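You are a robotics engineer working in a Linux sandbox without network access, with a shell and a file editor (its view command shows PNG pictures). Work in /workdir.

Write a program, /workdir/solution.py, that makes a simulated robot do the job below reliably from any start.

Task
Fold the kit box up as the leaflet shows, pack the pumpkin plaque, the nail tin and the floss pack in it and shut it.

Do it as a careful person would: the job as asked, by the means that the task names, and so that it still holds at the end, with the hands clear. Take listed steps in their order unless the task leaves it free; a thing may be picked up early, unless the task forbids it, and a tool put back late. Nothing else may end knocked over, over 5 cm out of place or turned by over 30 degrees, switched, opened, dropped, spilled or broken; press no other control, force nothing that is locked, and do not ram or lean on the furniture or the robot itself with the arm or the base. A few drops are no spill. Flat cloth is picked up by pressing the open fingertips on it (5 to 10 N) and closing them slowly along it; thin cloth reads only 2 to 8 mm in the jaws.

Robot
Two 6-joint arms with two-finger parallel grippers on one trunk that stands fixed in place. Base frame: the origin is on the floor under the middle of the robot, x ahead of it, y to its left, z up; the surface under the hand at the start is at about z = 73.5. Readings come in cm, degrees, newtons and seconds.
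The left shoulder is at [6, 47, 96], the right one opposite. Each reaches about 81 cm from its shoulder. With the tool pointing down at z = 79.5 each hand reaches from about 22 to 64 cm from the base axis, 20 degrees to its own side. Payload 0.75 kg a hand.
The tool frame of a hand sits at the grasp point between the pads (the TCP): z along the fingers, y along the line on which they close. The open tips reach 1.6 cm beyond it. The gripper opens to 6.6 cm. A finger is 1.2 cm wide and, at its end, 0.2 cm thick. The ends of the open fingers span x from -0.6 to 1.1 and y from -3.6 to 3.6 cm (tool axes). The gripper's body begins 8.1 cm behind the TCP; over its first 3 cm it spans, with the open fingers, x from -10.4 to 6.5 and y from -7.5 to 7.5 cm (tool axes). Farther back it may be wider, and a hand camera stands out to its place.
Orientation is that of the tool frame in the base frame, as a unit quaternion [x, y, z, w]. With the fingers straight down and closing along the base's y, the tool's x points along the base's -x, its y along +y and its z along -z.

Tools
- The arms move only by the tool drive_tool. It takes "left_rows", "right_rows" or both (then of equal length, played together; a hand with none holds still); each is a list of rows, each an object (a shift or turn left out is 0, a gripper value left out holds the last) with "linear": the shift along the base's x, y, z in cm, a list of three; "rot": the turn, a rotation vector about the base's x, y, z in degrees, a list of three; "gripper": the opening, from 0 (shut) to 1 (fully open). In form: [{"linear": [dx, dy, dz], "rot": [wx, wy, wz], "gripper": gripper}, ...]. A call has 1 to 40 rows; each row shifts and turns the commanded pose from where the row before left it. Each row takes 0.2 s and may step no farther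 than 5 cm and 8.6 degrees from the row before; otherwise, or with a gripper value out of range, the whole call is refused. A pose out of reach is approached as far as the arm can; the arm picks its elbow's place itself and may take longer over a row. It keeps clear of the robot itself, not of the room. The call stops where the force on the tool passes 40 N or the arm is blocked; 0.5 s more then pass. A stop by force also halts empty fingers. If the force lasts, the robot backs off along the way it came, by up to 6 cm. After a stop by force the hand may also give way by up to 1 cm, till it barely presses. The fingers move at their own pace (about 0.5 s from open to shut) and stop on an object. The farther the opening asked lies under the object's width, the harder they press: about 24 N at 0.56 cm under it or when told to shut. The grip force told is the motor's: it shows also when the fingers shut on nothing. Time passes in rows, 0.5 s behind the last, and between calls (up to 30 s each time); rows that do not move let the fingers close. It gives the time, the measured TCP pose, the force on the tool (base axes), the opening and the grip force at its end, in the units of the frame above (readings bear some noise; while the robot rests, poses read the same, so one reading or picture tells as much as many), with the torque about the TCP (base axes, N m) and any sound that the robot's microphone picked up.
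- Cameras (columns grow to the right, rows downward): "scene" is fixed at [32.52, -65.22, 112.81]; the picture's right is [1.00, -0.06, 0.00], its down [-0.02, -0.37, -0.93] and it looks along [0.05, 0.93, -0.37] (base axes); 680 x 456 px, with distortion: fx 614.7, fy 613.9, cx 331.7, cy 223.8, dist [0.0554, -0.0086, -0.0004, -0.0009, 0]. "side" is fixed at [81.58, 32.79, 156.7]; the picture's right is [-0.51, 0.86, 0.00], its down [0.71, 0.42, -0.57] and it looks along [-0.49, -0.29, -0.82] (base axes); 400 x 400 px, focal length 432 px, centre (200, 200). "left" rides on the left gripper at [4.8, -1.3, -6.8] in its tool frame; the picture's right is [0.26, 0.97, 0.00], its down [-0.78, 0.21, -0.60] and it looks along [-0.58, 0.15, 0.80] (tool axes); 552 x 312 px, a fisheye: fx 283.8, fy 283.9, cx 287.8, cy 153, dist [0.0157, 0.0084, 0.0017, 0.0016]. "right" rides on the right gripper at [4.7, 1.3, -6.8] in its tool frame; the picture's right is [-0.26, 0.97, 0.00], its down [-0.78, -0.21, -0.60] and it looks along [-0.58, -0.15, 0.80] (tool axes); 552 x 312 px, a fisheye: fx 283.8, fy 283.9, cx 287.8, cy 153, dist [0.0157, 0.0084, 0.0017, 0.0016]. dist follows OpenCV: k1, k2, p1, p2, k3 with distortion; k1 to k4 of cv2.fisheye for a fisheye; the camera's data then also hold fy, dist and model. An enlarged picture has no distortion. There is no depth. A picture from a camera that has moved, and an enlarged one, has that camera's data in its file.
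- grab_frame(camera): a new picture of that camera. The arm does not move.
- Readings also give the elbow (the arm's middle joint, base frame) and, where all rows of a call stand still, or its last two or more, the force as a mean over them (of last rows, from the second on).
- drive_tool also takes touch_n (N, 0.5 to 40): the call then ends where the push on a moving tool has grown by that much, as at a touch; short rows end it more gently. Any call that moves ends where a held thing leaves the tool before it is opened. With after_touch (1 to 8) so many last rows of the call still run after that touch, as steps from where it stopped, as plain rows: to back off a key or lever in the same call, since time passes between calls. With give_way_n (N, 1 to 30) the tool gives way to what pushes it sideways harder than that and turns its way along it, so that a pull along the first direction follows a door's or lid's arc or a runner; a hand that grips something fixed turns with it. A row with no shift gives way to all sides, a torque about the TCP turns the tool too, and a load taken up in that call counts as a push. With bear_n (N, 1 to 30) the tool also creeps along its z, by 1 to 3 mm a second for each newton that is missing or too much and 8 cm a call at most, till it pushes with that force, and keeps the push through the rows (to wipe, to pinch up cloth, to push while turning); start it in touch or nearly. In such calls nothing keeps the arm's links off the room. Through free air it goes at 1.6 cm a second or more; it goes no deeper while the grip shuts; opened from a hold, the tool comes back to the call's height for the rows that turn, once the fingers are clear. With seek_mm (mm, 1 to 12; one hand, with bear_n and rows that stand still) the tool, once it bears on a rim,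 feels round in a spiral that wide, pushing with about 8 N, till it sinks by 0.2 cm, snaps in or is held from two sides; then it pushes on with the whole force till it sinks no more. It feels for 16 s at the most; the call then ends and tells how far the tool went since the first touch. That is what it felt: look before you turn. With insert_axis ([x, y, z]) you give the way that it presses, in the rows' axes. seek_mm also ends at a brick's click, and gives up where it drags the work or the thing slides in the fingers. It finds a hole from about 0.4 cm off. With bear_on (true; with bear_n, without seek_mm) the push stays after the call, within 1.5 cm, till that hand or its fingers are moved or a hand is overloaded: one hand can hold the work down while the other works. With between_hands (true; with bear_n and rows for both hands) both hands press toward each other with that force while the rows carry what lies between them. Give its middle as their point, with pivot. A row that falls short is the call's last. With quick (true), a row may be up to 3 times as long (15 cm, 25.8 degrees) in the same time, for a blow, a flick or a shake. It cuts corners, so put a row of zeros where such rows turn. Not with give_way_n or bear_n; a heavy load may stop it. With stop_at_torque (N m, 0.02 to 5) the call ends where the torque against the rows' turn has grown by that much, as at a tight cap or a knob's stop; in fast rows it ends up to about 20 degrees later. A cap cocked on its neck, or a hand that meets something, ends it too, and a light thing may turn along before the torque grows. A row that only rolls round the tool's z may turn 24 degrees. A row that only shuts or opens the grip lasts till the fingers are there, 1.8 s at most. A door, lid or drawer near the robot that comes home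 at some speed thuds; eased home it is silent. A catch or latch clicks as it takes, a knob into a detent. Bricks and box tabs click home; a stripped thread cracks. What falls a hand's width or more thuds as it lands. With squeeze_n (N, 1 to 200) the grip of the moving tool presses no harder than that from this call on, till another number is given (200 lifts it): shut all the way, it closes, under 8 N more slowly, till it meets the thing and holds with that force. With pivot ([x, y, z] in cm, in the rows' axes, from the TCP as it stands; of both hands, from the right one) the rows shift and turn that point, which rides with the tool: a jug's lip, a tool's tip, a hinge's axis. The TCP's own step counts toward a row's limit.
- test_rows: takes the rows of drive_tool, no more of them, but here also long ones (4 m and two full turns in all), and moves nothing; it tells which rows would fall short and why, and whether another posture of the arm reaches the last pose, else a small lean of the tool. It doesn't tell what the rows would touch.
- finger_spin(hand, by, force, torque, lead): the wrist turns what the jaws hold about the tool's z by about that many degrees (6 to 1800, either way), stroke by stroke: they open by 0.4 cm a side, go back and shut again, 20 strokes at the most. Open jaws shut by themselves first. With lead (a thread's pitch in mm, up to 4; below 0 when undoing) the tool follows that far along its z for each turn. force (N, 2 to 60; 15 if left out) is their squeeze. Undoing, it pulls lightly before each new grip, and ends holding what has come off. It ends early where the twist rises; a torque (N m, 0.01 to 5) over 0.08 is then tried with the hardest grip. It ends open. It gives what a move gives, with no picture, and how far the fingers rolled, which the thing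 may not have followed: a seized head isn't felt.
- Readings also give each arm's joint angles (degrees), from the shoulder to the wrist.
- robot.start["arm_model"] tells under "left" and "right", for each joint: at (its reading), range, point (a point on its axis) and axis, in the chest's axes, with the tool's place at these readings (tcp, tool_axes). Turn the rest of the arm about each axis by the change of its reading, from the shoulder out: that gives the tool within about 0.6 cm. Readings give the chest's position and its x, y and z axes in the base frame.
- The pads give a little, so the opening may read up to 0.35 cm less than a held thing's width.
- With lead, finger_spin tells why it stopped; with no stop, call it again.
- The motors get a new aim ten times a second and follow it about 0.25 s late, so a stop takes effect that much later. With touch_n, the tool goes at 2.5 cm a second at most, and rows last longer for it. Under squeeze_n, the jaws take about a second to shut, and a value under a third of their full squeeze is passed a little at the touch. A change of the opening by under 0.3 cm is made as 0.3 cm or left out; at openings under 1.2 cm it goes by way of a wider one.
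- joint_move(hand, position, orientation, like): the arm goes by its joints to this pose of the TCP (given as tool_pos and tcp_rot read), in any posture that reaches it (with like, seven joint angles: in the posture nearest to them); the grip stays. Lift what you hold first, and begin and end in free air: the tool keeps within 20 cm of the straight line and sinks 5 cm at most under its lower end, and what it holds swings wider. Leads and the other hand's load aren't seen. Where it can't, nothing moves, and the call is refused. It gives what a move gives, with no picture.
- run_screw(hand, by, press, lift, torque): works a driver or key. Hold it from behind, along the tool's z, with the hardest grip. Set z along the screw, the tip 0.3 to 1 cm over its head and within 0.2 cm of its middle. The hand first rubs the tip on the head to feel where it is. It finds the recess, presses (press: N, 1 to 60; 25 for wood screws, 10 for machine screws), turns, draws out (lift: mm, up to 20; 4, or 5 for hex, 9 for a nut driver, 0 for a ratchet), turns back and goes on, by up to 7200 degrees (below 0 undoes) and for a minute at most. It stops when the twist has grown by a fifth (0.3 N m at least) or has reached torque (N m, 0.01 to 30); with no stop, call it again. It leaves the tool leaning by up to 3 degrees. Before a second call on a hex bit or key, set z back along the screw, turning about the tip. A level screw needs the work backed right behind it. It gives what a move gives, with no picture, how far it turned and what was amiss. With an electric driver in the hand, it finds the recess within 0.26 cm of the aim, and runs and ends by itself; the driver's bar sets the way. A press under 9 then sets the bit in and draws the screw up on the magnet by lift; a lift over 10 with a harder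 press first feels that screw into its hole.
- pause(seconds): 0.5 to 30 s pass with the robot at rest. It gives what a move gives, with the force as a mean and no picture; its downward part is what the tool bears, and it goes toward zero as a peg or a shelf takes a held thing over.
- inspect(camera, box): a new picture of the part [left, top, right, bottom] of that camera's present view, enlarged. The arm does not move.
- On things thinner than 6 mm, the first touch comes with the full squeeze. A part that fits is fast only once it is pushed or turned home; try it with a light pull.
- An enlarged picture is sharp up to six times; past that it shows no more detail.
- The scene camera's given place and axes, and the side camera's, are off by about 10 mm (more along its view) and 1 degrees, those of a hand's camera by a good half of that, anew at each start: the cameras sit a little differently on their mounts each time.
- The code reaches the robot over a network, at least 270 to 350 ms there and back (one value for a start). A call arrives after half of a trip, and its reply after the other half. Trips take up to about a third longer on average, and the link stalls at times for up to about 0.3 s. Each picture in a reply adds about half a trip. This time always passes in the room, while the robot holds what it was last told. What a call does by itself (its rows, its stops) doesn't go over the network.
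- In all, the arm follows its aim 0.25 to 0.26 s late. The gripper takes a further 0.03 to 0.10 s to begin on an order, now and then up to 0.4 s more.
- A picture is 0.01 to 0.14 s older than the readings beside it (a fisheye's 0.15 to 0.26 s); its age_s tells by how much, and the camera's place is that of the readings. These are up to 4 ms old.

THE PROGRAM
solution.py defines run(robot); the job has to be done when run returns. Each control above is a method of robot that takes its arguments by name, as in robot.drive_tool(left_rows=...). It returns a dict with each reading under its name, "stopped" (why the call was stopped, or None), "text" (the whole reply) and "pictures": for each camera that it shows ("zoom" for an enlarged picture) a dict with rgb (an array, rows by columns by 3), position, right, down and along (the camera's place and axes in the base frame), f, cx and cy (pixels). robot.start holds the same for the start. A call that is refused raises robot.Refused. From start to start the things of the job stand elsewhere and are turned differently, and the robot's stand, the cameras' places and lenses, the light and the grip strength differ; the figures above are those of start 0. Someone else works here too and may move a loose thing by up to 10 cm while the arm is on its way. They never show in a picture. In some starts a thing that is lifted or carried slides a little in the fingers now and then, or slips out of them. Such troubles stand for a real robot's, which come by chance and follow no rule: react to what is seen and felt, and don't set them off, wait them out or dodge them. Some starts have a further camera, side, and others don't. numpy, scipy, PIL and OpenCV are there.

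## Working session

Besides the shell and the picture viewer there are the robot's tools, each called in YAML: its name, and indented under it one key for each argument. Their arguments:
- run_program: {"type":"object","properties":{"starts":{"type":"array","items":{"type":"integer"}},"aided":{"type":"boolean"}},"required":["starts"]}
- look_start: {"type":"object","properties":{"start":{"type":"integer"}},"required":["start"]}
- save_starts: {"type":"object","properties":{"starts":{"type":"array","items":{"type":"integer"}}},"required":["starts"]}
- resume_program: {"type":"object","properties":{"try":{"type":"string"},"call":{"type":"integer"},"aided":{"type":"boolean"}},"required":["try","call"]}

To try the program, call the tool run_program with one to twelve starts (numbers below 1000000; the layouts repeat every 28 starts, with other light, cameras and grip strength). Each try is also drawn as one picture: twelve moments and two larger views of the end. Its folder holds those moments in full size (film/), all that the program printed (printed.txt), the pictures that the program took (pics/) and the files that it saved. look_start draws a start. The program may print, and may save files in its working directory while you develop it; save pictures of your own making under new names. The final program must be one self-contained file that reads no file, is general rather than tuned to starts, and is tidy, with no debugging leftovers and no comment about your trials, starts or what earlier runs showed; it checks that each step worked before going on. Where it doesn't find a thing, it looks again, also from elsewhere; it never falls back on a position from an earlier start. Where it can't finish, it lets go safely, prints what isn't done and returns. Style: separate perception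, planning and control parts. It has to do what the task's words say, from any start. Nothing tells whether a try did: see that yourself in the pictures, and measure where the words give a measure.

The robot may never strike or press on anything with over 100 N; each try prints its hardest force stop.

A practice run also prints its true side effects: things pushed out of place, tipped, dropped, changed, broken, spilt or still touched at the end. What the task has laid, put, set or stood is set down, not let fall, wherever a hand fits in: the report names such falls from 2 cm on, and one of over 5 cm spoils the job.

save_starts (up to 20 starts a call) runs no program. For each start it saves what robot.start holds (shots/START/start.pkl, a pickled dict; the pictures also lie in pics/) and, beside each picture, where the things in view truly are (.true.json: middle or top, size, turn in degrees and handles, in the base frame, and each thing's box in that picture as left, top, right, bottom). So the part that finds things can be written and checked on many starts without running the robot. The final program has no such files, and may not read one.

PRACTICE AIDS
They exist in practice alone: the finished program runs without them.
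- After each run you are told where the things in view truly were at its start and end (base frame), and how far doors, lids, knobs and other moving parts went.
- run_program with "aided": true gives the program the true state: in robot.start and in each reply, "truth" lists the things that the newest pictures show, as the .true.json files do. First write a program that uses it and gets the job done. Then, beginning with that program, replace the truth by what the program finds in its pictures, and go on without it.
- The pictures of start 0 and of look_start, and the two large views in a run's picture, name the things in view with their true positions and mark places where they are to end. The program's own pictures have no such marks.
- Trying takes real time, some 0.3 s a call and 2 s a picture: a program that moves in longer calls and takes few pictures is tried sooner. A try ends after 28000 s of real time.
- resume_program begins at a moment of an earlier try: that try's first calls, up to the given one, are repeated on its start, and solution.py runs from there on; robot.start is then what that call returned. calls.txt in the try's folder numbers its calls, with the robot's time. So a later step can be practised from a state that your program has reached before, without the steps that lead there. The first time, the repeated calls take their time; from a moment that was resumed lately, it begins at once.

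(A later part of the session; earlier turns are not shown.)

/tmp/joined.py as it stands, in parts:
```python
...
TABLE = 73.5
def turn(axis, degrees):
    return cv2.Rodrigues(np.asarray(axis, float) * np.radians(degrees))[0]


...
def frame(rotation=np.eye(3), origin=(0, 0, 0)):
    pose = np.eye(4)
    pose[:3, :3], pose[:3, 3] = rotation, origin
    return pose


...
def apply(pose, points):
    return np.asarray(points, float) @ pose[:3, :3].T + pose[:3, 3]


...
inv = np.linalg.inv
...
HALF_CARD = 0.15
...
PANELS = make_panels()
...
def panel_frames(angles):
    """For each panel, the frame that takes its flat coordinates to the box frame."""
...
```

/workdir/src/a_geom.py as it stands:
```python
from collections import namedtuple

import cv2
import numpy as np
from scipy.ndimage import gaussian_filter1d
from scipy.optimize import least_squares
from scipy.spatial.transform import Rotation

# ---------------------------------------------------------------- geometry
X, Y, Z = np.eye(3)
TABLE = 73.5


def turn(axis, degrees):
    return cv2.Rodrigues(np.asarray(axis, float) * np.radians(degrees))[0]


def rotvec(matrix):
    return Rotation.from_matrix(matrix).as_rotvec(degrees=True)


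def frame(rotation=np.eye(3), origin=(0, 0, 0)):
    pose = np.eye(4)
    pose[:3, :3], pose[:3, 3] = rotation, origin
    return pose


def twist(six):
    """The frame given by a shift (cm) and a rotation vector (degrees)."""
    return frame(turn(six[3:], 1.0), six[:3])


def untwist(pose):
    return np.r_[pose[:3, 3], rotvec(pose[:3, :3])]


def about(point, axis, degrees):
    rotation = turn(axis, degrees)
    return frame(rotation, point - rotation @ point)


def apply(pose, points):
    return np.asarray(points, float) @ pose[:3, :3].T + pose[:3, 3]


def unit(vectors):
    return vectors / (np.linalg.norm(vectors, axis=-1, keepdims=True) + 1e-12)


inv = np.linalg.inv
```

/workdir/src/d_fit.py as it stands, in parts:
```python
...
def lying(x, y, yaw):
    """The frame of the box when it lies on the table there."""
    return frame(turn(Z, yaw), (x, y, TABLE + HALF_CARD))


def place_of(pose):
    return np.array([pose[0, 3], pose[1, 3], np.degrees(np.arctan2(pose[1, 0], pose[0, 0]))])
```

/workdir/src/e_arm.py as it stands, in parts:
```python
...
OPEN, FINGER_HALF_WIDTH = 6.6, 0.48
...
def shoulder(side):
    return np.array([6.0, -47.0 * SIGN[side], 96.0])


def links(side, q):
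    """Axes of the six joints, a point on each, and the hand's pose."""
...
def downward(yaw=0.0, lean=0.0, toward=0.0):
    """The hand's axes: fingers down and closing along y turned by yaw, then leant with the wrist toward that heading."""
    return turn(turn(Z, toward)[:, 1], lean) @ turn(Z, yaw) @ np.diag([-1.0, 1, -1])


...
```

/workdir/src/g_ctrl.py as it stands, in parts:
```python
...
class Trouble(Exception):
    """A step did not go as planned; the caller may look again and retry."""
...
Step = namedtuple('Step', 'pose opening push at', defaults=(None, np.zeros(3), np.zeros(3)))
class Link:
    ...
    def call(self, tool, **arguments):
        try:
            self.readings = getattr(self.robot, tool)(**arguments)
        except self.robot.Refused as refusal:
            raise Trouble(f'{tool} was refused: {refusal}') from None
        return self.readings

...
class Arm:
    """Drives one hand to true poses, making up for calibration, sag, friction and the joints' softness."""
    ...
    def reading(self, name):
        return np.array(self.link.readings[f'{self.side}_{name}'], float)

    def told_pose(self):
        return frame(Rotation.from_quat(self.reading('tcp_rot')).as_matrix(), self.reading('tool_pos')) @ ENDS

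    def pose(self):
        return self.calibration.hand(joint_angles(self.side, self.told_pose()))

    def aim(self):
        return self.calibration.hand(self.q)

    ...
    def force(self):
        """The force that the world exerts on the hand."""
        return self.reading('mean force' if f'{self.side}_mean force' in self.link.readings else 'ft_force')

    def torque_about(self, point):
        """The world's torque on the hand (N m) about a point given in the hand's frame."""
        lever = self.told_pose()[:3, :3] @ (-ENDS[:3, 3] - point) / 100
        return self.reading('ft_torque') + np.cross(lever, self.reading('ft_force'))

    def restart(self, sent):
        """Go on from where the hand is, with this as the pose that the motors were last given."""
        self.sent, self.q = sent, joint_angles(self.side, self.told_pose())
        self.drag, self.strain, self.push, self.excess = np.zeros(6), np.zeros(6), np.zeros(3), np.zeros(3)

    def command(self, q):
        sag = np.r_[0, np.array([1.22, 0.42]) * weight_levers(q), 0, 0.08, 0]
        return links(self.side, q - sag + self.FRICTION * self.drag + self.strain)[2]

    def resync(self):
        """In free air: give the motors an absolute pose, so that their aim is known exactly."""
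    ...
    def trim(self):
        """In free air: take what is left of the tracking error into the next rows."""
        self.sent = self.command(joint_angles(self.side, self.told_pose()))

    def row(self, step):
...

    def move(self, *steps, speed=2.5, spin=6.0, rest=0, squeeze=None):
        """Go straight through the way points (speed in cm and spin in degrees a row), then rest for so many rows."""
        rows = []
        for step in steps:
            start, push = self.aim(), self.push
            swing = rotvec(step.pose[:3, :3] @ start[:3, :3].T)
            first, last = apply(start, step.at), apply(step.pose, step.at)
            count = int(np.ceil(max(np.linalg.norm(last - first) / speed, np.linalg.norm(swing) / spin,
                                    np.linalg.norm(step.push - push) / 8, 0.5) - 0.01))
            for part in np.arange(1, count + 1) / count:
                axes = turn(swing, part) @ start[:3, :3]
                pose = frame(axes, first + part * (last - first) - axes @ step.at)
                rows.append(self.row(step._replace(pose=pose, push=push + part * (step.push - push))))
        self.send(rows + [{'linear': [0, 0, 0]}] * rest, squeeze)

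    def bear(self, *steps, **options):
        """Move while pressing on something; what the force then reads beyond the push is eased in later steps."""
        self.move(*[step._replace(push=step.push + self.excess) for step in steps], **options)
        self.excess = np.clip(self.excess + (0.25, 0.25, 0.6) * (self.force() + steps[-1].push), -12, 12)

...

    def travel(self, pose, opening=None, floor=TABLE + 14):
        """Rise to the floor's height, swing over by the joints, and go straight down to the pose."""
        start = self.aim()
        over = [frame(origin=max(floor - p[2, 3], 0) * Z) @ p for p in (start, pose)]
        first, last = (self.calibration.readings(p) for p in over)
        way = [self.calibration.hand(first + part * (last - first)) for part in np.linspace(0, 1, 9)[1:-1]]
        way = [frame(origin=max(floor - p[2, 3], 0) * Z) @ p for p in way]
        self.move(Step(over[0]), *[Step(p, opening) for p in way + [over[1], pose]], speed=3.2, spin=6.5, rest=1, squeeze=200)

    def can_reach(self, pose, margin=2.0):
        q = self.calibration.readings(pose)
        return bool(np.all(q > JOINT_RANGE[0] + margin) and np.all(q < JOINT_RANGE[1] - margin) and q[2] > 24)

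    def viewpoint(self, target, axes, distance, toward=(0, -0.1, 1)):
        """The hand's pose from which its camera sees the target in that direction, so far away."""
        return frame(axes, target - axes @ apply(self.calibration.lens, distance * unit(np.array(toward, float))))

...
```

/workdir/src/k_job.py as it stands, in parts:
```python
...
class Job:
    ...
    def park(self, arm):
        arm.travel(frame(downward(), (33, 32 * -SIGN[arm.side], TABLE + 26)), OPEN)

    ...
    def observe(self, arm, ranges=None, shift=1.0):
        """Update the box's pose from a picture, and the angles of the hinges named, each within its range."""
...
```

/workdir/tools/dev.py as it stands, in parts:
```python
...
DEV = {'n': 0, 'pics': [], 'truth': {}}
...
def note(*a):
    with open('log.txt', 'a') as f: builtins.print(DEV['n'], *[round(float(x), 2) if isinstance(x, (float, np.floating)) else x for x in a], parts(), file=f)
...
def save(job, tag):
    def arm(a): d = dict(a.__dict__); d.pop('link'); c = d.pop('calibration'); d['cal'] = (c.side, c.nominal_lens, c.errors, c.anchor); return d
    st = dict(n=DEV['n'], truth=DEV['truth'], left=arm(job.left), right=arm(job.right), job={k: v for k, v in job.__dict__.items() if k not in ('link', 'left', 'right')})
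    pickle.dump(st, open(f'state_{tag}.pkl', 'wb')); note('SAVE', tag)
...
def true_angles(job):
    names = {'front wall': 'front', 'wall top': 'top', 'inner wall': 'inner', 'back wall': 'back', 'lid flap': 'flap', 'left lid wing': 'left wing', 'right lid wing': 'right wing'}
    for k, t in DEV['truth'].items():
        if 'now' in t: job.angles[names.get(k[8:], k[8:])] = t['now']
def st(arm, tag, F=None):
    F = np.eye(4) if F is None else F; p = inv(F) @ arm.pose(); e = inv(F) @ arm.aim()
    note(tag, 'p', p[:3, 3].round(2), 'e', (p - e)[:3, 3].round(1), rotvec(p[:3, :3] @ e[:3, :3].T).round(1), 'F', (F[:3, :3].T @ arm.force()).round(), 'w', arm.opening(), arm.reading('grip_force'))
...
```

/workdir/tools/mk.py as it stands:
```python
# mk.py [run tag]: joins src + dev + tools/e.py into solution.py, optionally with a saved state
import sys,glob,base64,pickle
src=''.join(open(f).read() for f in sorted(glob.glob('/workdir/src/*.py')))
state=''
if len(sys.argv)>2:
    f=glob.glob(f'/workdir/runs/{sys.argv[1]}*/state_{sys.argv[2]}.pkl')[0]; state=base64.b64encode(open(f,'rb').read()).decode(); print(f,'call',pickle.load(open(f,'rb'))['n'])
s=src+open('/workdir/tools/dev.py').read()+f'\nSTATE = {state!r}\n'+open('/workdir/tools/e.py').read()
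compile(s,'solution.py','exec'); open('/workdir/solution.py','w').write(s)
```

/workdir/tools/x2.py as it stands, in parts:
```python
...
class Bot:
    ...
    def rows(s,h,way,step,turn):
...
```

```bash
cd /workdir
cat > src/h_crease.py <<'E'


# ---------------------------------------------------------------- planning: strokes that fold a panel up from the table
FLOOR = 0.2
FACE_LEAN = 5.0


def set_after(angle):
    """The angle that a crease springs back to."""
    return max(0.62 * (angle - 14), 0)


class Crease:
    """Poses of a hand that works across a hinge whose parent panel lies flat.

    The inner finger stands on the parent, inset from the hinge, and holds the blank down; the outer one
    moves the panel. The hand leans inward about the inner finger's end. flip tells which finger is the inner one.
    """

    def __init__(self, box, hinge, flip):
        panel = PANELS[hinge]
        self.frame = box @ frame(np.column_stack([-panel.outward, np.cross(Z, -panel.outward), Z]), panel.hinge)
        self.flip, self.depth = flip, panel.depth

    def step(self, inset, lean, opening, asked=None, press=0, height=FLOOR, skew=0):
        axes = turn(Y, lean) @ turn(Z, skew) @ turn(X, skew) @ downward(-90 * self.flip)
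        at = np.array([-FINGER_HALF_WIDTH * np.sign(skew), opening / 2, 0]) * self.flip
        return Step(self.frame @ frame(axes, (inset, 0, height) - axes @ at), asked, -press * Z, at)

    def inset_for(self, angle):
        """The widest inset at which the open fingers take the panel between them."""
        out, up = self.depth * np.cos(np.radians(angle)), self.depth * np.sin(np.radians(angle))
        return min(6.15 - out - 0.1 * (angle > 5), self.depth + 0.7)

    def closing_way(self, inset, first, last, max_lean):
        """Angles, leans and openings by which the outer finger takes the panel from first as near to last as it can."""
        way, inner = [], np.array([inset, FLOOR])
        for angle in np.linspace(first, last, int((last - first) / 5) + 2):
            c, s = np.cos(np.radians(angle)), np.sin(np.radians(angle))
            along, outward = np.array([-c, s]), np.array([-s, -c])
            tip, edge = (r * along + HALF_CARD * outward - inner for r in (2.8, self.depth))
            lean = np.clip(min(angle - 72, np.degrees(np.arctan2(tip[1], -tip[0]))), 0, max_lean)
            closing, finger = turn(Z, -lean)[:2, :2].T
            opening = -edge @ closing - edge @ finger * np.tan(np.radians(FACE_LEAN))
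            if angle - lean > 90 - FACE_LEAN:
                opening = (inner @ outward - HALF_CARD) / (closing @ outward)
                if (inner - opening * closing) @ along < 2.0 or edge @ closing > -0.2:
                    break
            way.append((angle, lean, opening))
        return way
E
cat > tools/e.py <<'E'
def ang(h):
    n={'inner':'inner wall','flap':'lid flap','left wing':'left lid wing','right wing':'right lid wing','front':'front wall','top':'wall top','back':'back wall'}.get(h,h)
    t=DEV['truth'].get('kit box '+n,{}); return round(t.get('now',-99)) if t.get('n',0)>=DEV['n'] else '?'
def brief(a,c,h,skew=0):
    at=c.step(0,0,a.opening(),skew=skew).at; p=apply(inv(c.frame)@a.pose(),at)
    return f"| {ang(h)} u{p[0]:.1f} w{a.opening():.1f} g{a.reading('grip_force'):.0f} N{a.force()[2]:.0f}"
def land(a, c, inset, lean, N, skew=0):
    a.move(Step(c.step(inset, lean, OPEN, height=1.2, skew=skew).pose, OPEN), rest=1, squeeze=200); a.trim(); a.excess *= 0
    a.bear(c.step(inset, lean, OPEN, skew=skew), c.step(inset, lean, OPEN, press=N*.5, skew=skew), speed=.6)
def unwind(a, c, inset, lean, skew=0):
    w = a.opening(); a.excess *= 0
    a.move(c.step(inset, lean, w, None, 12, skew=skew), *[c.step(inset, lean*(1-t), w+(OPEN-w)*min(1,1.3*t), w+(OPEN-w)*min(1,1.3*t), 10, skew=skew) for t in np.linspace(0,1,9)[1:]],
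           c.step(inset, 0, OPEN, OPEN, 0, skew=skew), c.step(inset, 0, OPEN, height=7, skew=skew), squeeze=200)
def roll(a,c,h,inset,tops,N,skew,log):
    for d in tops:
        w = a.opening(); a.bear(c.step(inset, d, w, w-.7, N, skew=skew), spin=2.5); log+=[brief(a,c,h,skew)]
    unwind(a, c, inset, d, skew)
def scoop(a, c, h, N=25, F=12, skew=10):
    inset = c.inset_for(0); S = lambda lean, w, asked=None, n=N: c.step(inset, lean, w, asked, n, skew=skew)
    load = lambda: a.torque_about(S(0, a.opening()).at) @ c.frame[:3,1]
    log=[h,'scoop']
    lean = -1.2; land(a, c, inset, lean, N, skew=skew)
    while lean > -7:
        lean -= .6; a.bear(S(lean, OPEN, n=.7*N), rest=1)
        if load() > .4: break
    for k in range(4):
        lean += .8 if k==0 else .3; a.bear(S(lean, OPEN))
        if load() < .2: break
    a.bear(S(lean, 6.3, 5.2), rest=5, squeeze=4)
    for k in range(6):
        lean -= .4; a.bear(S(lean, 6.3))
        if load() > .5: break
    a.bear(S(lean+2.5, 6.3),spin=1); a.bear(S(lean+2.5, 6.3), rest=3, squeeze=F)
    roll(a,c,h,inset,(5,14,24,35,46),N,skew,log); note(*log)
def hoist(a,c,h,angle,N=22):
    inset=c.inset_for(angle); land(a,c,inset,0,N); log=[h,'hoist',inset]
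    a.bear(c.step(inset,0,OPEN,None,N)); a.bear(c.step(inset,0,6.0,5.2,N),rest=4,squeeze=12)
    roll(a,c,h,inset,(14,30,46),N,0,log); note(*log)
def close(a,c,h,angle,target,max_lean=38,N=20):
    inset=c.inset_for(angle); way=c.closing_way(inset,angle,target,max_lean); land(a,c,inset,0,N); log=[h,'close',inset]
    for part in np.array_split(np.array(way),3):
        a.bear(*[c.step(inset,lean,w-.15,w-.5,N) for _,lean,w in part],rest=1); log+=[brief(a,c,h),f'({part[-1,0]:.0f},{part[-1,1]:.0f},{part[-1,2]:.1f})']
    note(*log); unwind(a,c,inset,way[-1][1]); return way[-1][0]
def fold(job,h,flip,target,want):
    a=job.left; c=Crease(job.box,h,flip); a.travel(c.step(2,15,OPEN,height=11).pose,OPEN,floor=TABLE+10); job.observe(a)
    for k in range(6):
        c=Crease(job.box,h,flip); angle=job.angles.get(h,0)
        if angle>want: break
        a.move(Step(c.step(c.inset_for(angle),0,OPEN,height=7,skew=10*(angle<3)).pose))
        if angle<3: scoop(a,c,h)
        elif angle<37: hoist(a,c,h,angle)
        else: close(a,c,h,angle,target)
        true_angles(job)
        a.move(Step(c.step(2,15,OPEN,height=11).pose),rest=1); job.observe(a,{h:(0,120)}); true_angles(job)
def slide(job, goal):
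    a=job.left; R=downward(-90); G=lambda B,z,N=0:Step(B@frame(R,(0,0,z+.15)),OPEN,-N*Z)
    a.travel(G(job.box,1.5).pose,OPEN); a.trim(); a.move(G(job.box,0),G(job.box,0,12),speed=.7,rest=1)
    job.box=lying(*goal,place_of(job.box)[2]); a.move(G(job.box,0,14),speed=1); a.move(G(job.box,0),G(job.box,3))
def peek(job, target=(0,0,0), ranges=None, att=(0,20,0), d=24):
    a=job.left; a.travel(a.viewpoint(apply(job.box,target),downward(*att),d),OPEN,floor=TABLE+10); return job.observe(a,ranges)
def experiment(job):
    slide(job,(37.5,17)); peek(job); fold(job,'left side',1,138,70); save(job,'one')
    slide(job,(34,17)); peek(job); fold(job,'right side',-1,138,70); save(job,'sides')
E
python3 tools/mk.py 032 placed
```

```text
/workdir/runs/032_start16/state_placed.pkl call 39
```

resume_program:
  try: "032_start16"
  call: 39
  aided: true

```text
start 16: the program ran to its end; ended at 161 s after 29 calls; force stops 1, the hardest at 40 N; side effects: kit is still touched; picture: runs/036_start16/film.png
truly, at the start (base frame, cm): kit box middle [35.7, 11.0, 73.6], turned 5.0 degrees; pumpkin plaque middle [47.9, -13.1, 74.3], turned -20.0 degrees; kit box inside top [35.7, 11.2, 73.8], turned 5.0 degrees; nail tin middle [25.0, -16.9, 74.3], turned -88.0 degrees; floss pack middle [33.8, -16.2, 74.3], turned 161.0 degrees; kit box left side middle [25.4, 10.2, 73.6], turned to -0.0 degrees (shut 90.0, open 0.0); kit box front wall middle [36.5, 0.7, 73.6], turned to -0.0 degrees (shut 90.0, open 0.0); kit box back wall middle [34.8, 21.3, 73.6], turned to -0.0 degrees (shut 90.0, open 0.0); string pin middle [30.8, -23.6, 75.9], turned -90.0 degrees; kit box right side middle [46.0, 11.9, 73.6], turned to -0.0 degrees (shut 90.0, open 0.0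); string pin middle [26.8, -23.6, 75.9], turned -90.0 degrees; kit box left front ear middle [26.3, -0.1, 73.6], turned to -0.0 degrees (shut 90.0, open 0.0); string pin middle [34.8, -23.6, 75.9], turned -90.0 degrees; kit box wall top middle [36.8, -2.2, 73.6], turned to -0.0 degrees (shut 90.0, open 0.0); kit box left back ear middle [24.6, 20.4, 73.6], turned to 0.0 degrees (shut 90.0, open 0.0); string pin middle [38.8, -23.6, 75.9], turned -90.0 degrees
truly, at the end (base frame, cm): kit box middle [36.5, 16.4, 73.8], turned 6.0 degrees; pumpkin plaque middle [47.9, -13.1, 74.3], turned -20.0 degrees; kit box inside top [36.5, 16.6, 74.0], turned 6.0 degrees; nail tin middle [25.0, -16.9, 74.3], turned -88.0 degrees; floss pack middle [33.8, -16.2, 74.3], turned 161.0 degrees; kit box left side middle [26.4, 15.4, 74.7], turned to 19.1 degrees (shut 90.0, open 0.0); kit box left front ear middle [27.4, 5.2, 75.0], turned to 0.0 degrees (shut 90.0, open 0.0); kit box left back ear middle [25.3, 25.6, 74.5], turned to 0.1 degrees (shut 90.0, open 0.0); kit box front wall middle [37.5, 6.1, 74.1], turned to -0.0 degrees (shut 90.0, open 0.0); kit box back wall middle [35.4, 26.7, 73.7], turned to 1.3 degrees (shut 90.0, open 0.0); kit box wall top middle [37.8, 3.2, 74.2], turned to -0.0 degrees (shut 90.0, open 0.0); kit box inner wall middle [38.1, 0.2, 74.2], turned to -0.0 degrees (shut 90.0, open 0.0); kit box right side middle [46.7, 17.4, 73.8], turned to 0.0 degrees (shut 90.0, open 0.0); kit box right front ear middle [47.8, 7.2, 74.1], turned to 0.0 degrees (shut 90.0, open 0.0); kit box left lid wing middle [25.2, 35.8, 73.7], turned to 0.1 degrees (shut 90.0, open 0.0); kit box right back ear middle [45.7, 27.6, 73.7], turned to 1.3 degrees (shut 90.0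, open 0.0)
truly, parts that move: kit box left side turns from 90 (shut) to 0 (open) degrees: -0 at the start, -0 to 47.5 on the way, 19.1 at the end; kit box front wall turns from 90 (shut) to 0 (open) degrees: -0 at the start, -0 to -0 on the way, -0 at the end; kit box back wall turns from 90 (shut) to 0 (open) degrees: -0 at the start, -0 to 1.3 on the way, 1.3 at the end; kit box right side turns from 90 (shut) to 0 (open) degrees: -0 at the start, -0 to -0 on the way, 0 at the end; kit box left front ear turns from 90 (shut) to 0 (open) degrees: -0 at the start, -0 to -0 on the way, 0 at the end; kit box wall top turns from 90 (shut) to 0 (open) degrees: -0 at the start, -0 to -0 on the way, -0 at the end; kit box left back ear turns from 90 (shut) to 0 (open) degrees: 0 at the start, 0 to 0.1 on the way, 0.1 at the end; kit box right front ear turns from 90 (shut) to 0 (open) degrees: 0 at the start, 0 to 0 on the way, 0 at the end
```

```bash
cd /workdir && tools/lg
```

```text
== 036_start16
45 seen [36.68 16.6 5.71] {} 1.0 298 [36.4,16.4 6]
47 seen [36.57 16.6 5.6 ] {} 1.0 141 [36.4,16.4 6]
68 t, 0, OPEN, OPEN, 0, skew=skew), c.step(inset, 0, OPEN, height=7, skew=skew), squeeze=200)
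 ^^^^^^^^^^^^^^^^^^^^^^^^^^^^^^^^^^^^^^^^^^^^^^^^^^^^^^^^^^^^^^^^^^^^^^^^^^^^^^^^^^^^^^^^^^^^^^^^^^^^^
 File "solution.py", line 597, in move
 self.send(rows + [{'linear': [0, 0, 0]}] * rest, squeeze)
 ~~~~~~~~~^^^^^^^^^^^^^^^^^^^^^^^^^^^^^^^^^^^^^^^^^^^^^^^^
 File "solution.py", line 614, in send
 raise Trouble(f"the {self.side} hand fell short: {reply['stopped'] or short[0]}")
<run_path>.Trouble: the left hand fell short: stopped in row 3 (left hand): the force on the tool passed its limit at 40 N (the readings are from after the stop); the commanded pose is now the measured one
 [36.5,16.4 6 t1 ls=19]
```

```bash
cd /workdir && cp tools/e.py tools/e_strokes.py && python3 - <<'E'
s=open('tools/e.py').read()
i=s.index('def experiment')
s=s[:i]+'''def experiment(job):
    a=job.left; F0=Arm.FRICTION.copy()
    for h,flip in(('right side',-1),('flap',-1),('inner',1)):
      c=Crease(job.box,h,flip); a.travel(c.step(4,0,OPEN,height=3).pose,OPEN,floor=TABLE+10)
      for sc in(1,.5,0):
        a.move(Step(c.step(4,0,OPEN,height=1.2).pose),rest=1); a.trim(); o=[]
        a.move(c.step(4,0,OPEN),speed=.6); o.append(round(a.force()[2])); a.FRICTION=F0*sc
        try:
          for lean,N in((0,8),(0,16),(2,16),(15,16),(30,16),(28,16),(15,16),(0,16),(2,16),(2,8),(2,0)):
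            a.move(c.step(4,lean,OPEN,None,N),spin=3); o.append(f"{a.force()[2]:.0f}/{a.drag[1]:.0f}{a.drag[2]:.0f}".replace('-1','-').replace('/1','/+').replace('+1','++').replace('/-1','/-+'))
        except Trouble as e: o.append('STOP')
        note(h,sc,*o); a.FRICTION=F0; a.move(c.step(4,0,OPEN,height=3)); a.resync()
'''
open('tools/e.py','w').write(s)
E
python3 tools/mk.py 032 placed
```

```text
/workdir/runs/032_start16/state_placed.pkl call 39
```

resume_program:
  try: "032_start16"
  call: 39

```text
start 16: the program ran to its end; ended at 305 s after 138 calls; force stops 0; side effects: none; picture: runs/037_start16/film.png
truly, at the start (base frame, cm): kit box middle [35.7, 11.0, 73.6], turned 5.0 degrees; pumpkin plaque middle [47.9, -13.1, 74.3], turned -20.0 degrees; kit box inside top [35.7, 11.2, 73.8], turned 5.0 degrees; nail tin middle [25.0, -16.9, 74.3], turned -88.0 degrees; floss pack middle [33.8, -16.2, 74.3], turned 161.0 degrees; kit box left side middle [25.4, 10.2, 73.6], turned to -0.0 degrees (shut 90.0, open 0.0); kit box front wall middle [36.5, 0.7, 73.6], turned to -0.0 degrees (shut 90.0, open 0.0); kit box back wall middle [34.8, 21.3, 73.6], turned to -0.0 degrees (shut 90.0, open 0.0); string pin middle [30.8, -23.6, 75.9], turned -90.0 degrees; kit box right side middle [46.0, 11.9, 73.6], turned to -0.0 degrees (shut 90.0, open 0.0); string pin middle [26.8, -23.6, 75.9], turned -90.0 degrees; kit box left front ear middle [26.3, -0.1, 73.6], turned to -0.0 degrees (shut 90.0, open 0.0); string pin middle [34.8, -23.6, 75.9], turned -90.0 degrees; kit box wall top middle [36.8, -2.2, 73.6], turned to -0.0 degrees (shut 90.0, open 0.0); kit box left back ear middle [24.6, 20.4, 73.6], turned to 0.0 degrees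 (shut 90.0, open 0.0); string pin middle [38.8, -23.6, 75.9], turned -90.0 degrees
truly, at the end (base frame, cm): kit box middle [35.7, 16.4, 73.7], turned 6.0 degrees; pumpkin plaque middle [47.9, -13.1, 74.3], turned -20.0 degrees; kit box inside top [35.7, 16.5, 73.8], turned 6.0 degrees; nail tin middle [25.0, -16.9, 74.3], turned -88.0 degrees; floss pack middle [33.8, -16.2, 74.3], turned 161.0 degrees; kit box wall top middle [37.0, 3.1, 73.7], turned to 0.0 degrees (shut 90.0, open 0.0); kit box front wall middle [36.7, 6.1, 73.7], turned to 0.0 degrees (shut 90.0, open 0.0); kit box inner wall middle [37.3, 0.2, 73.7], turned to 0.1 degrees (shut 90.0, open 0.0); kit box right front ear middle [47.0, 7.1, 73.7], turned to 0.0 degrees (shut 90.0, open 0.0); kit box left front ear middle [26.5, 5.1, 73.7], turned to 0.0 degrees (shut 90.0, open 0.0); kit box right side middle [46.0, 17.4, 73.7], turned to 0.0 degrees (shut 90.0, open 0.0); kit box left side middle [25.4, 15.3, 73.7], turned to 0.0 degrees (shut 90.0, open 0.0); kit box back wall middle [34.7, 26.6, 73.7], turned to -0.0 degrees (shut 90.0, open 0.0); string pin middle [34.8, -28.4, 75.9], turned -90.0 degrees; string pin middle [30.8, -28.4, 75.9], turned -90.0 degrees; kit box right back ear middle [45.0, 27.6, 73.7], turned to 0.0 degrees (shut 90.0, open 0.0)
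truly, parts that move: kit box left side turns from 90 (shut) to 0 (open) degrees: -0 at the start, -0 to -0 on the way, 0 at the end; kit box front wall turns from 90 (shut) to 0 (open) degrees: -0 at the start, -0 to -0 on the way, 0 at the end; kit box back wall turns from 90 (shut) to 0 (open) degrees: -0 at the start, -0 to -0 on the way, -0 at the end; kit box right side turns from 90 (shut) to 0 (open) degrees: -0 at the start, -0 to -0 on the way, 0 at the end; kit box left front ear turns from 90 (shut) to 0 (open) degrees: -0 at the start, -0 to -0 on the way, 0 at the end; kit box wall top turns from 90 (shut) to 0 (open) degrees: -0 at the start, -0 to 0.1 on the way, 0 at the end; kit box left back ear turns from 90 (shut) to 0 (open) degrees: 0 at the start, 0 to 0 on the way, 0 at the end; kit box right front ear turns from 90 (shut) to 0 (open) degrees: 0 at the start, 0 to 0 on the way, 0 at the end
```

```bash
cd /workdir && tools/lg
```

```text
== 037_start16
53 right side 1 2 10/++ 18/++ 10/-+ 12/-+ 10/-+ 19/+- 19/+- 20/+- 11/-+ 4/-- -/-- [35.6,16.6 5]
68 right side 0.5 4 13/++ 20/++ 13/-+ 14/-+ 15/-+ 16/+- 17/+- 17/+- 13/-+ 9/-- 2/-- [35.6,16.6 5]
83 right side 0 1 1/++ 15/++ 14/-+ 15/-+ 18/-+ 13/+- 14/+- 11/+- 16/-+ 6/-- 2/-- [35.6,16.6 5]
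99 flap 1 6 14/++ 22/++ 12/0- 22/+- 18/+- 8/-+ 8/-+ 7/-+ 2/-- -/-- -3/-- [35.6,16.6 5]
114 flap 0.5 7 12/++ 16/++ 15/0- 16/+- 15/+- 12/-+ 10/-+ 3/-+ 9/-- -0/-- -2/-- [35.6,16.6 5]
129 flap 0 12 11/++ 12/++ 18/0- 13/+- 14/+- 18/-+ 18/-+ 15/-+ 17/-- 7/-- -/-- [35.6,16.6 5]
145 inner 1 6 11/++ 23/++ 12/-+ 14/-+ 14/-+ 21/+- 20/+- 20/+- 13/-+ 5/-- -/-- [35.6,16.6 5]
160 inner 0.5 6 10/++ 17/++ 15/-+ 17/-+ 17/-+ 18/+- 18/+- 16/+- 14/-+ 1/-- -2/-- [35.6,16.6 5]
175 inner 0 2 12/++ 16/++ 17/-+ 18/-+ 20/-+ 14/+- 14/+- 15/+- 17/-+ 12/-- 7/-- [35.6,16.6 5]
```

```bash
cd /workdir && python3 - <<'E'
p='src/g_ctrl.py'; s=open(p).read()
s=s.replace("""        return links(self.side, q - sag + self.FRICTION * self.drag + self.strain)[2]""","""        friction = self.FRICTION * self.drag * np.interp(np.linalg.norm(self.push), (0, 10), (1, 0.45))
        return links(self.side, q - sag + friction + self.strain)[2]""")
open(p,'w').write(s)
s=open('tools/e_strokes.py').read()
s=s.replace("""    unwind(a, c, inset, d, skew)
""","""    note(*log, a.excess); unwind(a, c, inset, d, skew)
""").replace("skew,log); note(*log)","skew,log)").replace("N,0,log); note(*log)","N,0,log)")
s=s.replace("""    w = a.opening(); a.excess *= 0
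    a.move(c.step(inset, lean, w, None, 12, skew=skew), *[""","""    w = a.opening()
    a.bear(c.step(inset, lean, w, w, 12, skew=skew)); a.excess *= 0
    a.move(*[""")
open('tools/e.py','w').write(s)
E
python3 tools/mk.py 032 placed
```

```text
/workdir/runs/032_start16/state_placed.pkl call 39
```

resume_program:
  try: "032_start16"
  call: 39
  aided: true

```text
start 16: the program ran to its end; ended at 341 s after 123 calls; force stops 0; side effects: kit right side is still touched; picture: runs/038_start16/film.png
truly, at the start (base frame, cm): kit box middle [35.7, 11.0, 73.6], turned 5.0 degrees; pumpkin plaque middle [47.9, -13.1, 74.3], turned -20.0 degrees; kit box inside top [35.7, 11.2, 73.8], turned 5.0 degrees; nail tin middle [25.0, -16.9, 74.3], turned -88.0 degrees; floss pack middle [33.8, -16.2, 74.3], turned 161.0 degrees; kit box left side middle [25.4, 10.2, 73.6], turned to -0.0 degrees (shut 90.0, open 0.0); kit box front wall middle [36.5, 0.7, 73.6], turned to -0.0 degrees (shut 90.0, open 0.0); kit box back wall middle [34.8, 21.3, 73.6], turned to -0.0 degrees (shut 90.0, open 0.0); string pin middle [30.8, -23.6, 75.9], turned -90.0 degrees; kit box right side middle [46.0, 11.9, 73.6], turned to -0.0 degrees (shut 90.0, open 0.0); string pin middle [26.8, -23.6, 75.9], turned -90.0 degrees; kit box left front ear middle [26.3, -0.1, 73.6], turned to -0.0 degrees (shut 90.0, open 0.0); string pin middle [34.8, -23.6, 75.9], turned -90.0 degrees; kit box wall top middle [36.8, -2.2, 73.6], turned to -0.0 degrees (shut 90.0, open 0.0); kit box left back ear middle [24.6, 20.4, 73.6], turned to 0.0 degrees (shut 90.0, open 0.0); string pin middle [38.8, -23.6, 75.9], turned -90.0 degrees
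truly, at the end (base frame, cm): kit box middle [33.5, 17.5, 73.6], turned 6.0 degrees; pumpkin plaque middle [47.9, -13.1, 74.3], turned -20.0 degrees; kit box inside top [33.5, 17.7, 73.8], turned 6.0 degrees; nail tin middle [25.0, -16.9, 74.3], turned -88.0 degrees; floss pack middle [33.8, -16.2, 74.3], turned 161.0 degrees; kit box right side middle [39.2, 18.1, 75.5], turned to 136.2 degrees (shut 90.0, open 0.0); kit box right front ear middle [40.5, 8.0, 75.7], turned to -4.6 degrees (shut 90.0, open 0.0); kit box right back ear middle [38.3, 28.3, 75.7], turned to -4.7 degrees (shut 90.0, open 0.0); kit box front wall middle [34.6, 7.3, 73.7], turned to 0.1 degrees (shut 90.0, open 0.0); kit box back wall middle [32.5, 27.8, 73.7], turned to 0.0 degrees (shut 90.0, open 0.0); kit box left side middle [25.1, 16.6, 76.2], turned to 71.4 degrees (shut 90.0, open 0.0); kit box wall top middle [34.9, 4.3, 73.7], turned to -0.1 degrees (shut 90.0, open 0.0); kit box left front ear middle [26.1, 6.4, 76.2], turned to -0.0 degrees (shut 90.0, open 0.0); kit box left back ear middle [24.0, 26.8, 76.2], turned to 0.0 degrees (shut 90.0, open 0.0); kit box inner wall middle [35.2, 1.4, 73.7], turned to -0.0 degrees (shut 90.0, open 0.0); kit box lid middle [31.5, 37.5, 73.7], turned to -0.0 degrees (shut 90.0, open 0.0)
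truly, parts that move: kit box left side turns from 90 (shut) to 0 (open) degrees: -0 at the start, -0 to 133.2 on the way, 71.4 at the end; kit box front wall turns from 90 (shut) to 0 (open) degrees: -0 at the start, -0 to 0.3 on the way, 0.1 at the end; kit box back wall turns from 90 (shut) to 0 (open) degrees: -0 at the start, -0 to 0.1 on the way, 0 at the end; kit box right side turns from 90 (shut) to 0 (open) degrees: -0 at the start, -0 to 136.7 on the way, 136.2 at the end; kit box left front ear turns from 90 (shut) to 0 (open) degrees: -0 at the start, -0 to -0 on the way, -0 at the end; kit box wall top turns from 90 (shut) to 0 (open) degrees: -0 at the start, -0.1 to -0 on the way, -0.1 at the end; kit box left back ear turns from 90 (shut) to 0 (open) degrees: 0 at the start, 0 to 0 on the way, 0 at the end; kit box right front ear turns from 90 (shut) to 0 (open) degrees: 0 at the start, -5.5 to 0 on the way, -4.6 at the end
```

```bash
cd /workdir && tools/lg
```

```text
== 038_start16
45 seen [36.76 16.5 5.55] {} 1.0 296 [36.5,16.3 6]
47 seen [36.65 16.52 5.43] {} 1.0 140 [36.5,16.3 6]
65 left side scoop | 8 u0.1 w5.5 g11 N25 | 17 u0.2 w5.5 g10 N25 | 26 u-0.1 w5.2 g9 N25 | 37 u-0.0 w5.1 g11 N28 | 48 u-0.0 w5.1 g10 N25 [-3.6 1.41 -0.88] [36.5,16.3 6 ls=48]
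69 seen [36.93 16.53 5.86] {'left side': (22.5)} 1.0 136 [36.9,16.3 6 ls=19]
77 left side hoist 1.03 | 36 u0.9 w5.6 g10 N20 | 53 u0.6 w5.1 g6 N22 | 66 u0.2 w4.6 g10 N25 [-2.44 1.74 1.58] [36.9,16.3 6 ls=66]
81 seen [37.53 16.45 6.77] {'left side': (35.8)} 1.0 132 [37.5,16.2 7 ls=34]
89 left side hoist 1.63 | 60 u1.5 w4.7 g1 N20 | 84 u1.4 w3.9 g0 N22 | 106 u1.4 w3.1 g0 N23 [-0.18 0.31 -1.64] [37.4,16.2 7 ls=106]
93 seen [37.93 16.33 7.17] {'left side': (56.7)} 0.94 117 [37.9,16.1 7 ls=56]
99 left side close 3.08 | 78 u2.3 w4.0 g0 N19 (80,8,4.4) | 111 u2.4 w3.2 g0 N19 (109,37,3.9) | 133 u2.1 w1.6 g1 N20 (138,38,2.1) [37.6,16.1 7 ls=133]
103 seen [38.53 16.39 7.84] {'left side': (72.6)} 0.93 111 [38.6,16.1 8 ls=72]
103 SAVE one [38.6,16.1 8 ls=72]
109 seen [34.99 17.14 5.93] {} 0.95 311 [34.9,16.9 6 ls=72]
111 seen [34.95 17.14 6.17] {} 1.0 97 [34.9,16.9 6 ls=72]
128 right side scoop | 9 u0.7 w6.0 g10 N26 | 19 u0.7 w5.9 g10 N25 | 30 u0.7 w5.8 g10 N26 | 38 u0.3 w5.3 g6 N20 | 48 u0.2 w5.1 g10 N25 [6.25 -4.11 -9.71] [34.7,17.0 7 ls=72 rs=48]
132 seen [34.49 17.56 6.34] {'right side': (33.7)} 0.84 81 [34.3,17.2 7 ls=72 rs=20]
140 right side hoist 1.04 | 37 u1.2 w5.7 g10 N22 | 55 u1.0 w5.2 g4 N20 | 66 u0.7 w4.6 g10 N20 [-0 -0.39 -1.51] [33.8,17.2 7 ls=72 rs=66]
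144 seen [33.55 17.62 6.25] {'right side': (36.5)} 1.0 96 [33.4,17.3 6 ls=72 rs=34]
152 right side hoist 1.62 | 64 u1.7 w4.7 g0 N18 | 87 u1.7 w3.9 g0 N20 | 109 u1.7 w3.0 g0 N24 [0.84 -1.75 -4.01] [33.4,17.3 6 ls=72 rs=109]
156 seen [33.31 17.72 5.7 ] {'right side': (59.3)} 0.98 81 [33.2,17.5 6 ls=72 rs=59]
162 ^^^^^^^^^^^^^^^^^^^^^^^^^^^^^^^^^^^^^^
 File "solution.py", line 602, in bear
 self.move(*[step._replace(push=step.push + self.excess) for step in steps], **options)
 ~~~~~~~~~^^^^^^^^^^^^^^^^^^^^^^^^^^^^^^^^^^^^^^^^^^^^^^^^^^^^^^^^^^^^^^^^^^^^^^^^^^^^^
 File "solution.py", line 598, in move
 self.send(rows + [{'linear': [0, 0, 0]}] * rest, squeeze)
 ~~~~~~~~~^^^^^^^^^^^^^^^^^^^^^^^^^^^^^^^^^^^^^^^^^^^^^^^^
 File "solution.py", line 615, in send
 raise Trouble(f"the {self.side} hand fell short: {reply['stopped'] or short[0]}")
<run_path>.Trouble: the left hand fell short: stopped in row 6 (left hand): the held thing left the tool; the commanded pose is now the measured one
 [33.5,17.5 6 ls=71 rs=137 rbe=-6 rfe=-6]
```

```bash
cd /workdir && python3 - <<'E'
p='src/g_ctrl.py'; s=open(p).read()
i=s.index('    def move(self'); j=s.index('    def travel(self')
s=s[:i]+'''    def move(self, *steps, speed=2.5, spin=6.0, rest=0, squeeze=None, carrying=False):
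        """Go straight through the way points (speed in cm and spin in degrees a row), then rest for so many rows."""
        way, start, push = [], self.aim(), self.push
        for step in steps:
            swing = rotvec(step.pose[:3, :3] @ start[:3, :3].T)
            first, last = apply(start, step.at), apply(step.pose, step.at)
            count = int(np.ceil(max(np.linalg.norm(last - first) / speed, np.linalg.norm(swing) / spin,
                                    np.linalg.norm(step.push - push) / 8, 0.5) - 0.01))
            for part in np.arange(1, count + 1) / count:
                axes = turn(swing, part) @ start[:3, :3]
                pose = frame(axes, first + part * (last - first) - axes @ step.at)
                way.append(step._replace(pose=pose, push=push + part * (step.push - push)))
            start, push = step.pose, step.push
        way += way[-1:] * rest
        while way:
            way = way[self.send(way[:40], squeeze, carrying):]

    def send(self, way, squeeze, carrying):
        """Drive one row per way point; gives the number that were done."""
        options = {} if squeeze in (None, self.squeeze) else {'squeeze_n': squeeze}
        self.squeeze = squeeze or self.squeeze
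        reply = self.link.call('drive_tool', **{self.side + '_rows': [self.row(step) for step in way]}, **options)
        stop, short = reply['stopped'], [reply[key] for key in reply if 'out of reach' in key]
        if not stop and not short:
            return len(way)
        self.restart(self.told_pose())
        let_go = stop and re.search(r'row (\\d+).*held thing', stop)
        if let_go and not carrying:
            return max(int(let_go[1]) - 1, 1)
        if not stop:
            self.trim()
        raise Trouble(f'the {self.side} hand fell short: {stop or short[0]}')

    def bear(self, *steps, **options):
        """Move while pressing on something; what the force then reads beyond the push is eased in later steps."""
        self.move(*[step._replace(push=step.push + self.excess) for step in steps], **options)
        self.excess = np.clip(self.excess + (0.25, 0.25, 0.6) * (self.force() + steps[-1].push), -12, 12)

'''+s[j:]
open(p,'w').write(s)
p='src/a_geom.py'; s=open(p).read()
s=s.replace("from collections import namedtuple","import re\nfrom collections import namedtuple").replace("from scipy.optimize import least_squares\n","")
open(p,'w').write(s)
s=open('tools/e.py').read()
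s=s.replace("elif angle<37","elif angle<30")
i=s.index('def experiment')
open('tools/e_strokes.py','w').write(s[:i])
open('tools/e.py','w').write('''def hold(job,point,N=25,lean=30):
    a=job.right; p=apply(job.box,(*point,FLOOR)); d=shoulder('right')-p; t=np.degrees(np.arctan2(d[1],d[0]))
    while not a.can_reach(frame(downward(t+90,lean,t),p)): lean+=2
    R=downward(t+90,lean,t); a.travel(frame(R,p+1.5*Z),0.3); a.trim(); a.excess*=0
    a.bear(Step(frame(R,p)),Step(frame(R,p),None,-N*.6*Z),speed=.6); a.bear(Step(frame(R,p),None,-N*Z)); st(a,f'hold {lean}',job.box)
def unhold(job):
    a=job.right; a.move(Step(a.aim()),Step(frame(origin=3*Z)@a.aim())); job.park(a)
def ear_point(job,h,theta,r=3.3,off=1.25):
    P=PANELS[h]; F=job.box@panel_frames({**job.angles,h:theta})[h]
    return apply(F,P.hinge+r*P.outward-off*Z)
def push_ear(job,h,over=.9):
    a=job.left; s=np.sign(PANELS[h].hinge[0]); R=job.box[:3,:3]@downward(0 if s<0 else 0); at=np.array([0,0,-1.5])
    S=lambda p:Step(frame(R,p-R@at),0.3,np.zeros(3),at); th0=job.angles.get(h,0)
    a.travel(S(ear_point(job,h,th0,off=2)+2*Z).pose,0.3,floor=TABLE+8); a.trim(); a.move(S(ear_point(job,h,th0,off=2))); log=[h]
    for part in np.array_split(np.arange(th0,176,8.),4):
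        a.move(*[S(ear_point(job,h,t)) for t in part]); log+=['|',part[-1],ang(h),ang(h.split()[0]+' side'),(job.box[:3,:3].T@a.force()).round()]
    a.move(S(ear_point(job,h,175,off=1.25-over)),speed=.4); log+=['|',ang(h),ang(h.split()[0]+' side')]
    a.move(*[S(ear_point(job,h,t)) for t in np.arange(170,75,-12.)],S(ear_point(job,h,80)+3*Z)); note(*log)
def experiment(job):
    slide(job,(34,17)); peek(job); fold(job,'right side',-1,138,70); true_angles(job); peek(job); save(job,'sides')
    job.park(job.left); hold(job,(0,-17))
    for h in('left back ear','right back ear','left front ear','right front ear'):
        push_ear(job,h); true_angles(job); a=job.left
        a.move(Step(frame(origin=9*Z)@a.aim()),rest=1); job.observe(a,{h:(0,120)}); true_angles(job)
    unhold(job); peek(job); save(job,'ears')
''')
p='tools/mk.py'; s=open(p).read()
s=s.replace("+open('/workdir/tools/e.py').read()","+''.join(open(f).read() for f in sorted(glob.glob('/workdir/tools/use_*.py')))+open('/workdir/tools/e.py').read()")
open(p,'w').write(s)
E
mv tools/e_strokes.py tools/use_a.py; python3 tools/mk.py 038 one
```

```text
/workdir/runs/038_start16/state_one.pkl call 103
```

resume_program:
  try: "038_start16"
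  call: 103
  aided: true

```text
start 16: the program ran to its end; ended at 278 s after 27 calls; force stops 1, the hardest at 55 N; side effects: kit is still touched; picture: runs/039_start16/film.png
truly, at the start (base frame, cm): kit box middle [35.7, 11.0, 73.6], turned 5.0 degrees; pumpkin plaque middle [47.9, -13.1, 74.3], turned -20.0 degrees; kit box inside top [35.7, 11.2, 73.8], turned 5.0 degrees; nail tin middle [25.0, -16.9, 74.3], turned -88.0 degrees; floss pack middle [33.8, -16.2, 74.3], turned 161.0 degrees; kit box left side middle [25.4, 10.2, 73.6], turned to -0.0 degrees (shut 90.0, open 0.0); kit box front wall middle [36.5, 0.7, 73.6], turned to -0.0 degrees (shut 90.0, open 0.0); kit box back wall middle [34.8, 21.3, 73.6], turned to -0.0 degrees (shut 90.0, open 0.0); string pin middle [30.8, -23.6, 75.9], turned -90.0 degrees; kit box right side middle [46.0, 11.9, 73.6], turned to -0.0 degrees (shut 90.0, open 0.0); string pin middle [26.8, -23.6, 75.9], turned -90.0 degrees; kit box left front ear middle [26.3, -0.1, 73.6], turned to -0.0 degrees (shut 90.0, open 0.0); string pin middle [34.8, -23.6, 75.9], turned -90.0 degrees; kit box wall top middle [36.8, -2.2, 73.6], turned to -0.0 degrees (shut 90.0, open 0.0); kit box left back ear middle [24.6, 20.4, 73.6], turned to 0.0 degrees (shut 90.0, open 0.0); string pin middle [38.8, -23.6, 75.9], turned -90.0 degrees
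truly, at the end (base frame, cm): kit box middle [35.1, 16.9, 73.8], turned 8.0 degrees; pumpkin plaque middle [47.9, -13.1, 74.3], turned -20.0 degrees; kit box inside top [35.0, 17.0, 73.9], turned 8.0 degrees; nail tin middle [25.0, -16.9, 74.3], turned -88.0 degrees; floss pack middle [33.8, -16.2, 74.3], turned 161.0 degrees; kit box right side middle [45.1, 18.2, 74.7], turned to 20.0 degrees (shut 90.0, open 0.0); kit box right back ear middle [43.8, 28.3, 74.8], turned to 0.1 degrees (shut 90.0, open 0.0); kit box right front ear middle [46.5, 8.0, 74.6], turned to 0.0 degrees (shut 90.0, open 0.0); kit box back wall middle [33.7, 27.1, 73.8], turned to -0.7 degrees (shut 90.0, open 0.0); kit box front wall middle [36.4, 6.6, 73.7], turned to 0.4 degrees (shut 90.0, open 0.0); kit box wall top middle [36.8, 3.7, 73.7], turned to -0.0 degrees (shut 90.0, open 0.0); kit box left side middle [26.7, 15.7, 76.3], turned to 71.9 degrees (shut 90.0, open 0.0); leaflet middle [60.9, 19.6, 86.8], turned -83.0 degrees; kit box inner wall middle [37.2, 0.7, 73.7], turned to -0.0 degrees (shut 90.0, open 0.0); kit box left back ear middle [25.3, 25.9, 76.4], turned to 0.0 degrees (shut 90.0, open 0.0); kit box left front ear middle [28.0, 5.6, 76.2], turned to -0.0 degrees (shut 90.0, open 0.0)
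truly, parts that move: kit box left side turns from 90 (shut) to 0 (open) degrees: -0 at the start, -0 to 133.2 on the way, 71.9 at the end; kit box front wall turns from 90 (shut) to 0 (open) degrees: -0 at the start, -0 to 0.4 on the way, 0.4 at the end; kit box back wall turns from 90 (shut) to 0 (open) degrees: -0 at the start, -0.7 to -0 on the way, -0.7 at the end; kit box right side turns from 90 (shut) to 0 (open) degrees: -0 at the start, -0 to 48.1 on the way, 20 at the end; kit box left front ear turns from 90 (shut) to 0 (open) degrees: -0 at the start, -0 to -0 on the way, -0 at the end; kit box wall top turns from 90 (shut) to 0 (open) degrees: -0 at the start, -0 to -0 on the way, -0 at the end; kit box left back ear turns from 90 (shut) to 0 (open) degrees: 0 at the start, 0 to 0 on the way, 0 at the end; kit box right front ear turns from 90 (shut) to 0 (open) degrees: 0 at the start, 0 to 0 on the way, 0 at the end
```

```bash
cd /workdir && tools/lg
```

```text
== 039_start16
109 seen [35.23 17.09 6.37] {} 0.96 316 [35.1,16.9 6 ls=72]
111 seen [35.17 17.08 6.59] {} 1.0 98 [35.1,16.9 6 ls=72]
129 right side scoop | 9 u0.6 w5.9 g10 N24 | 19 u0.6 w5.9 g10 N25 | 30 u0.6 w5.8 g10 N22 | 38 u0.2 w5.3 g6 N19 | 48 u0.2 w5.1 g10 N24 [8.32 -5.3 -12 ] [34.9,16.9 7 ls=72 rs=48]
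130 ^^^^^^^^^
 File "solution.py", line 620, in bear
 self.move(*[step._replace(push=step.push + self.excess) for step in steps], **options)
 ~~~~~~~~~^^^^^^^^^^^^^^^^^^^^^^^^^^^^^^^^^^^^^^^^^^^^^^^^^^^^^^^^^^^^^^^^^^^^^^^^^^^^^
 File "solution.py", line 600, in move
 way = way[self.send(way[:40], squeeze, carrying):]
 ~~~~~~~~~^^^^^^^^^^^^^^^^^^^^^^^^^^^^^
 File "solution.py", line 616, in send
 raise Trouble(f'the {self.side} hand fell short: {stop or short[0]}')
<run_path>.Trouble: the left hand fell short: stopped in row 2 (left hand): the force on the tool passed its limit at 55 N (the readings are from after the stop); the commanded pose is now the measured one
 [35.0,16.9 7 ls=72 rs=20]
```

```bash
cd /workdir && python3 - <<'E'
p='src/g_ctrl.py'; s=open(p).read()
s=s.replace("-12, 12)","-7, 7)")
open(p,'w').write(s)
s=open('tools/use_a.py').read()
i=s.index('def unwind'); j=s.index('def roll')
s=s[:i]+'''def unwind(a, c, inset, lean, skew=0):
    w = a.opening(); a.excess *= 0
    ws = np.r_[w, w, np.linspace(w, OPEN, 8)[1:], OPEN]; leans = lean*np.r_[1, .9, np.linspace(.9, 0, 9)[1:]]
    a.move(*[c.step(inset, l, x, asked, 12, skew=skew) for l, x, asked in zip(leans, ws, [None]*3+list(ws[2:]))],
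           c.step(inset, 0, OPEN, OPEN, 0, skew=skew), c.step(inset, 0, OPEN, height=7, skew=skew))
'''+s[j:]
s=s.replace("skew=10):","skew=0):").replace(",skew=10*(angle<3)","")
open('tools/use_a.py','w').write(s)
E
python3 tools/mk.py 038 one
```

```text
/workdir/runs/038_start16/state_one.pkl call 103
```

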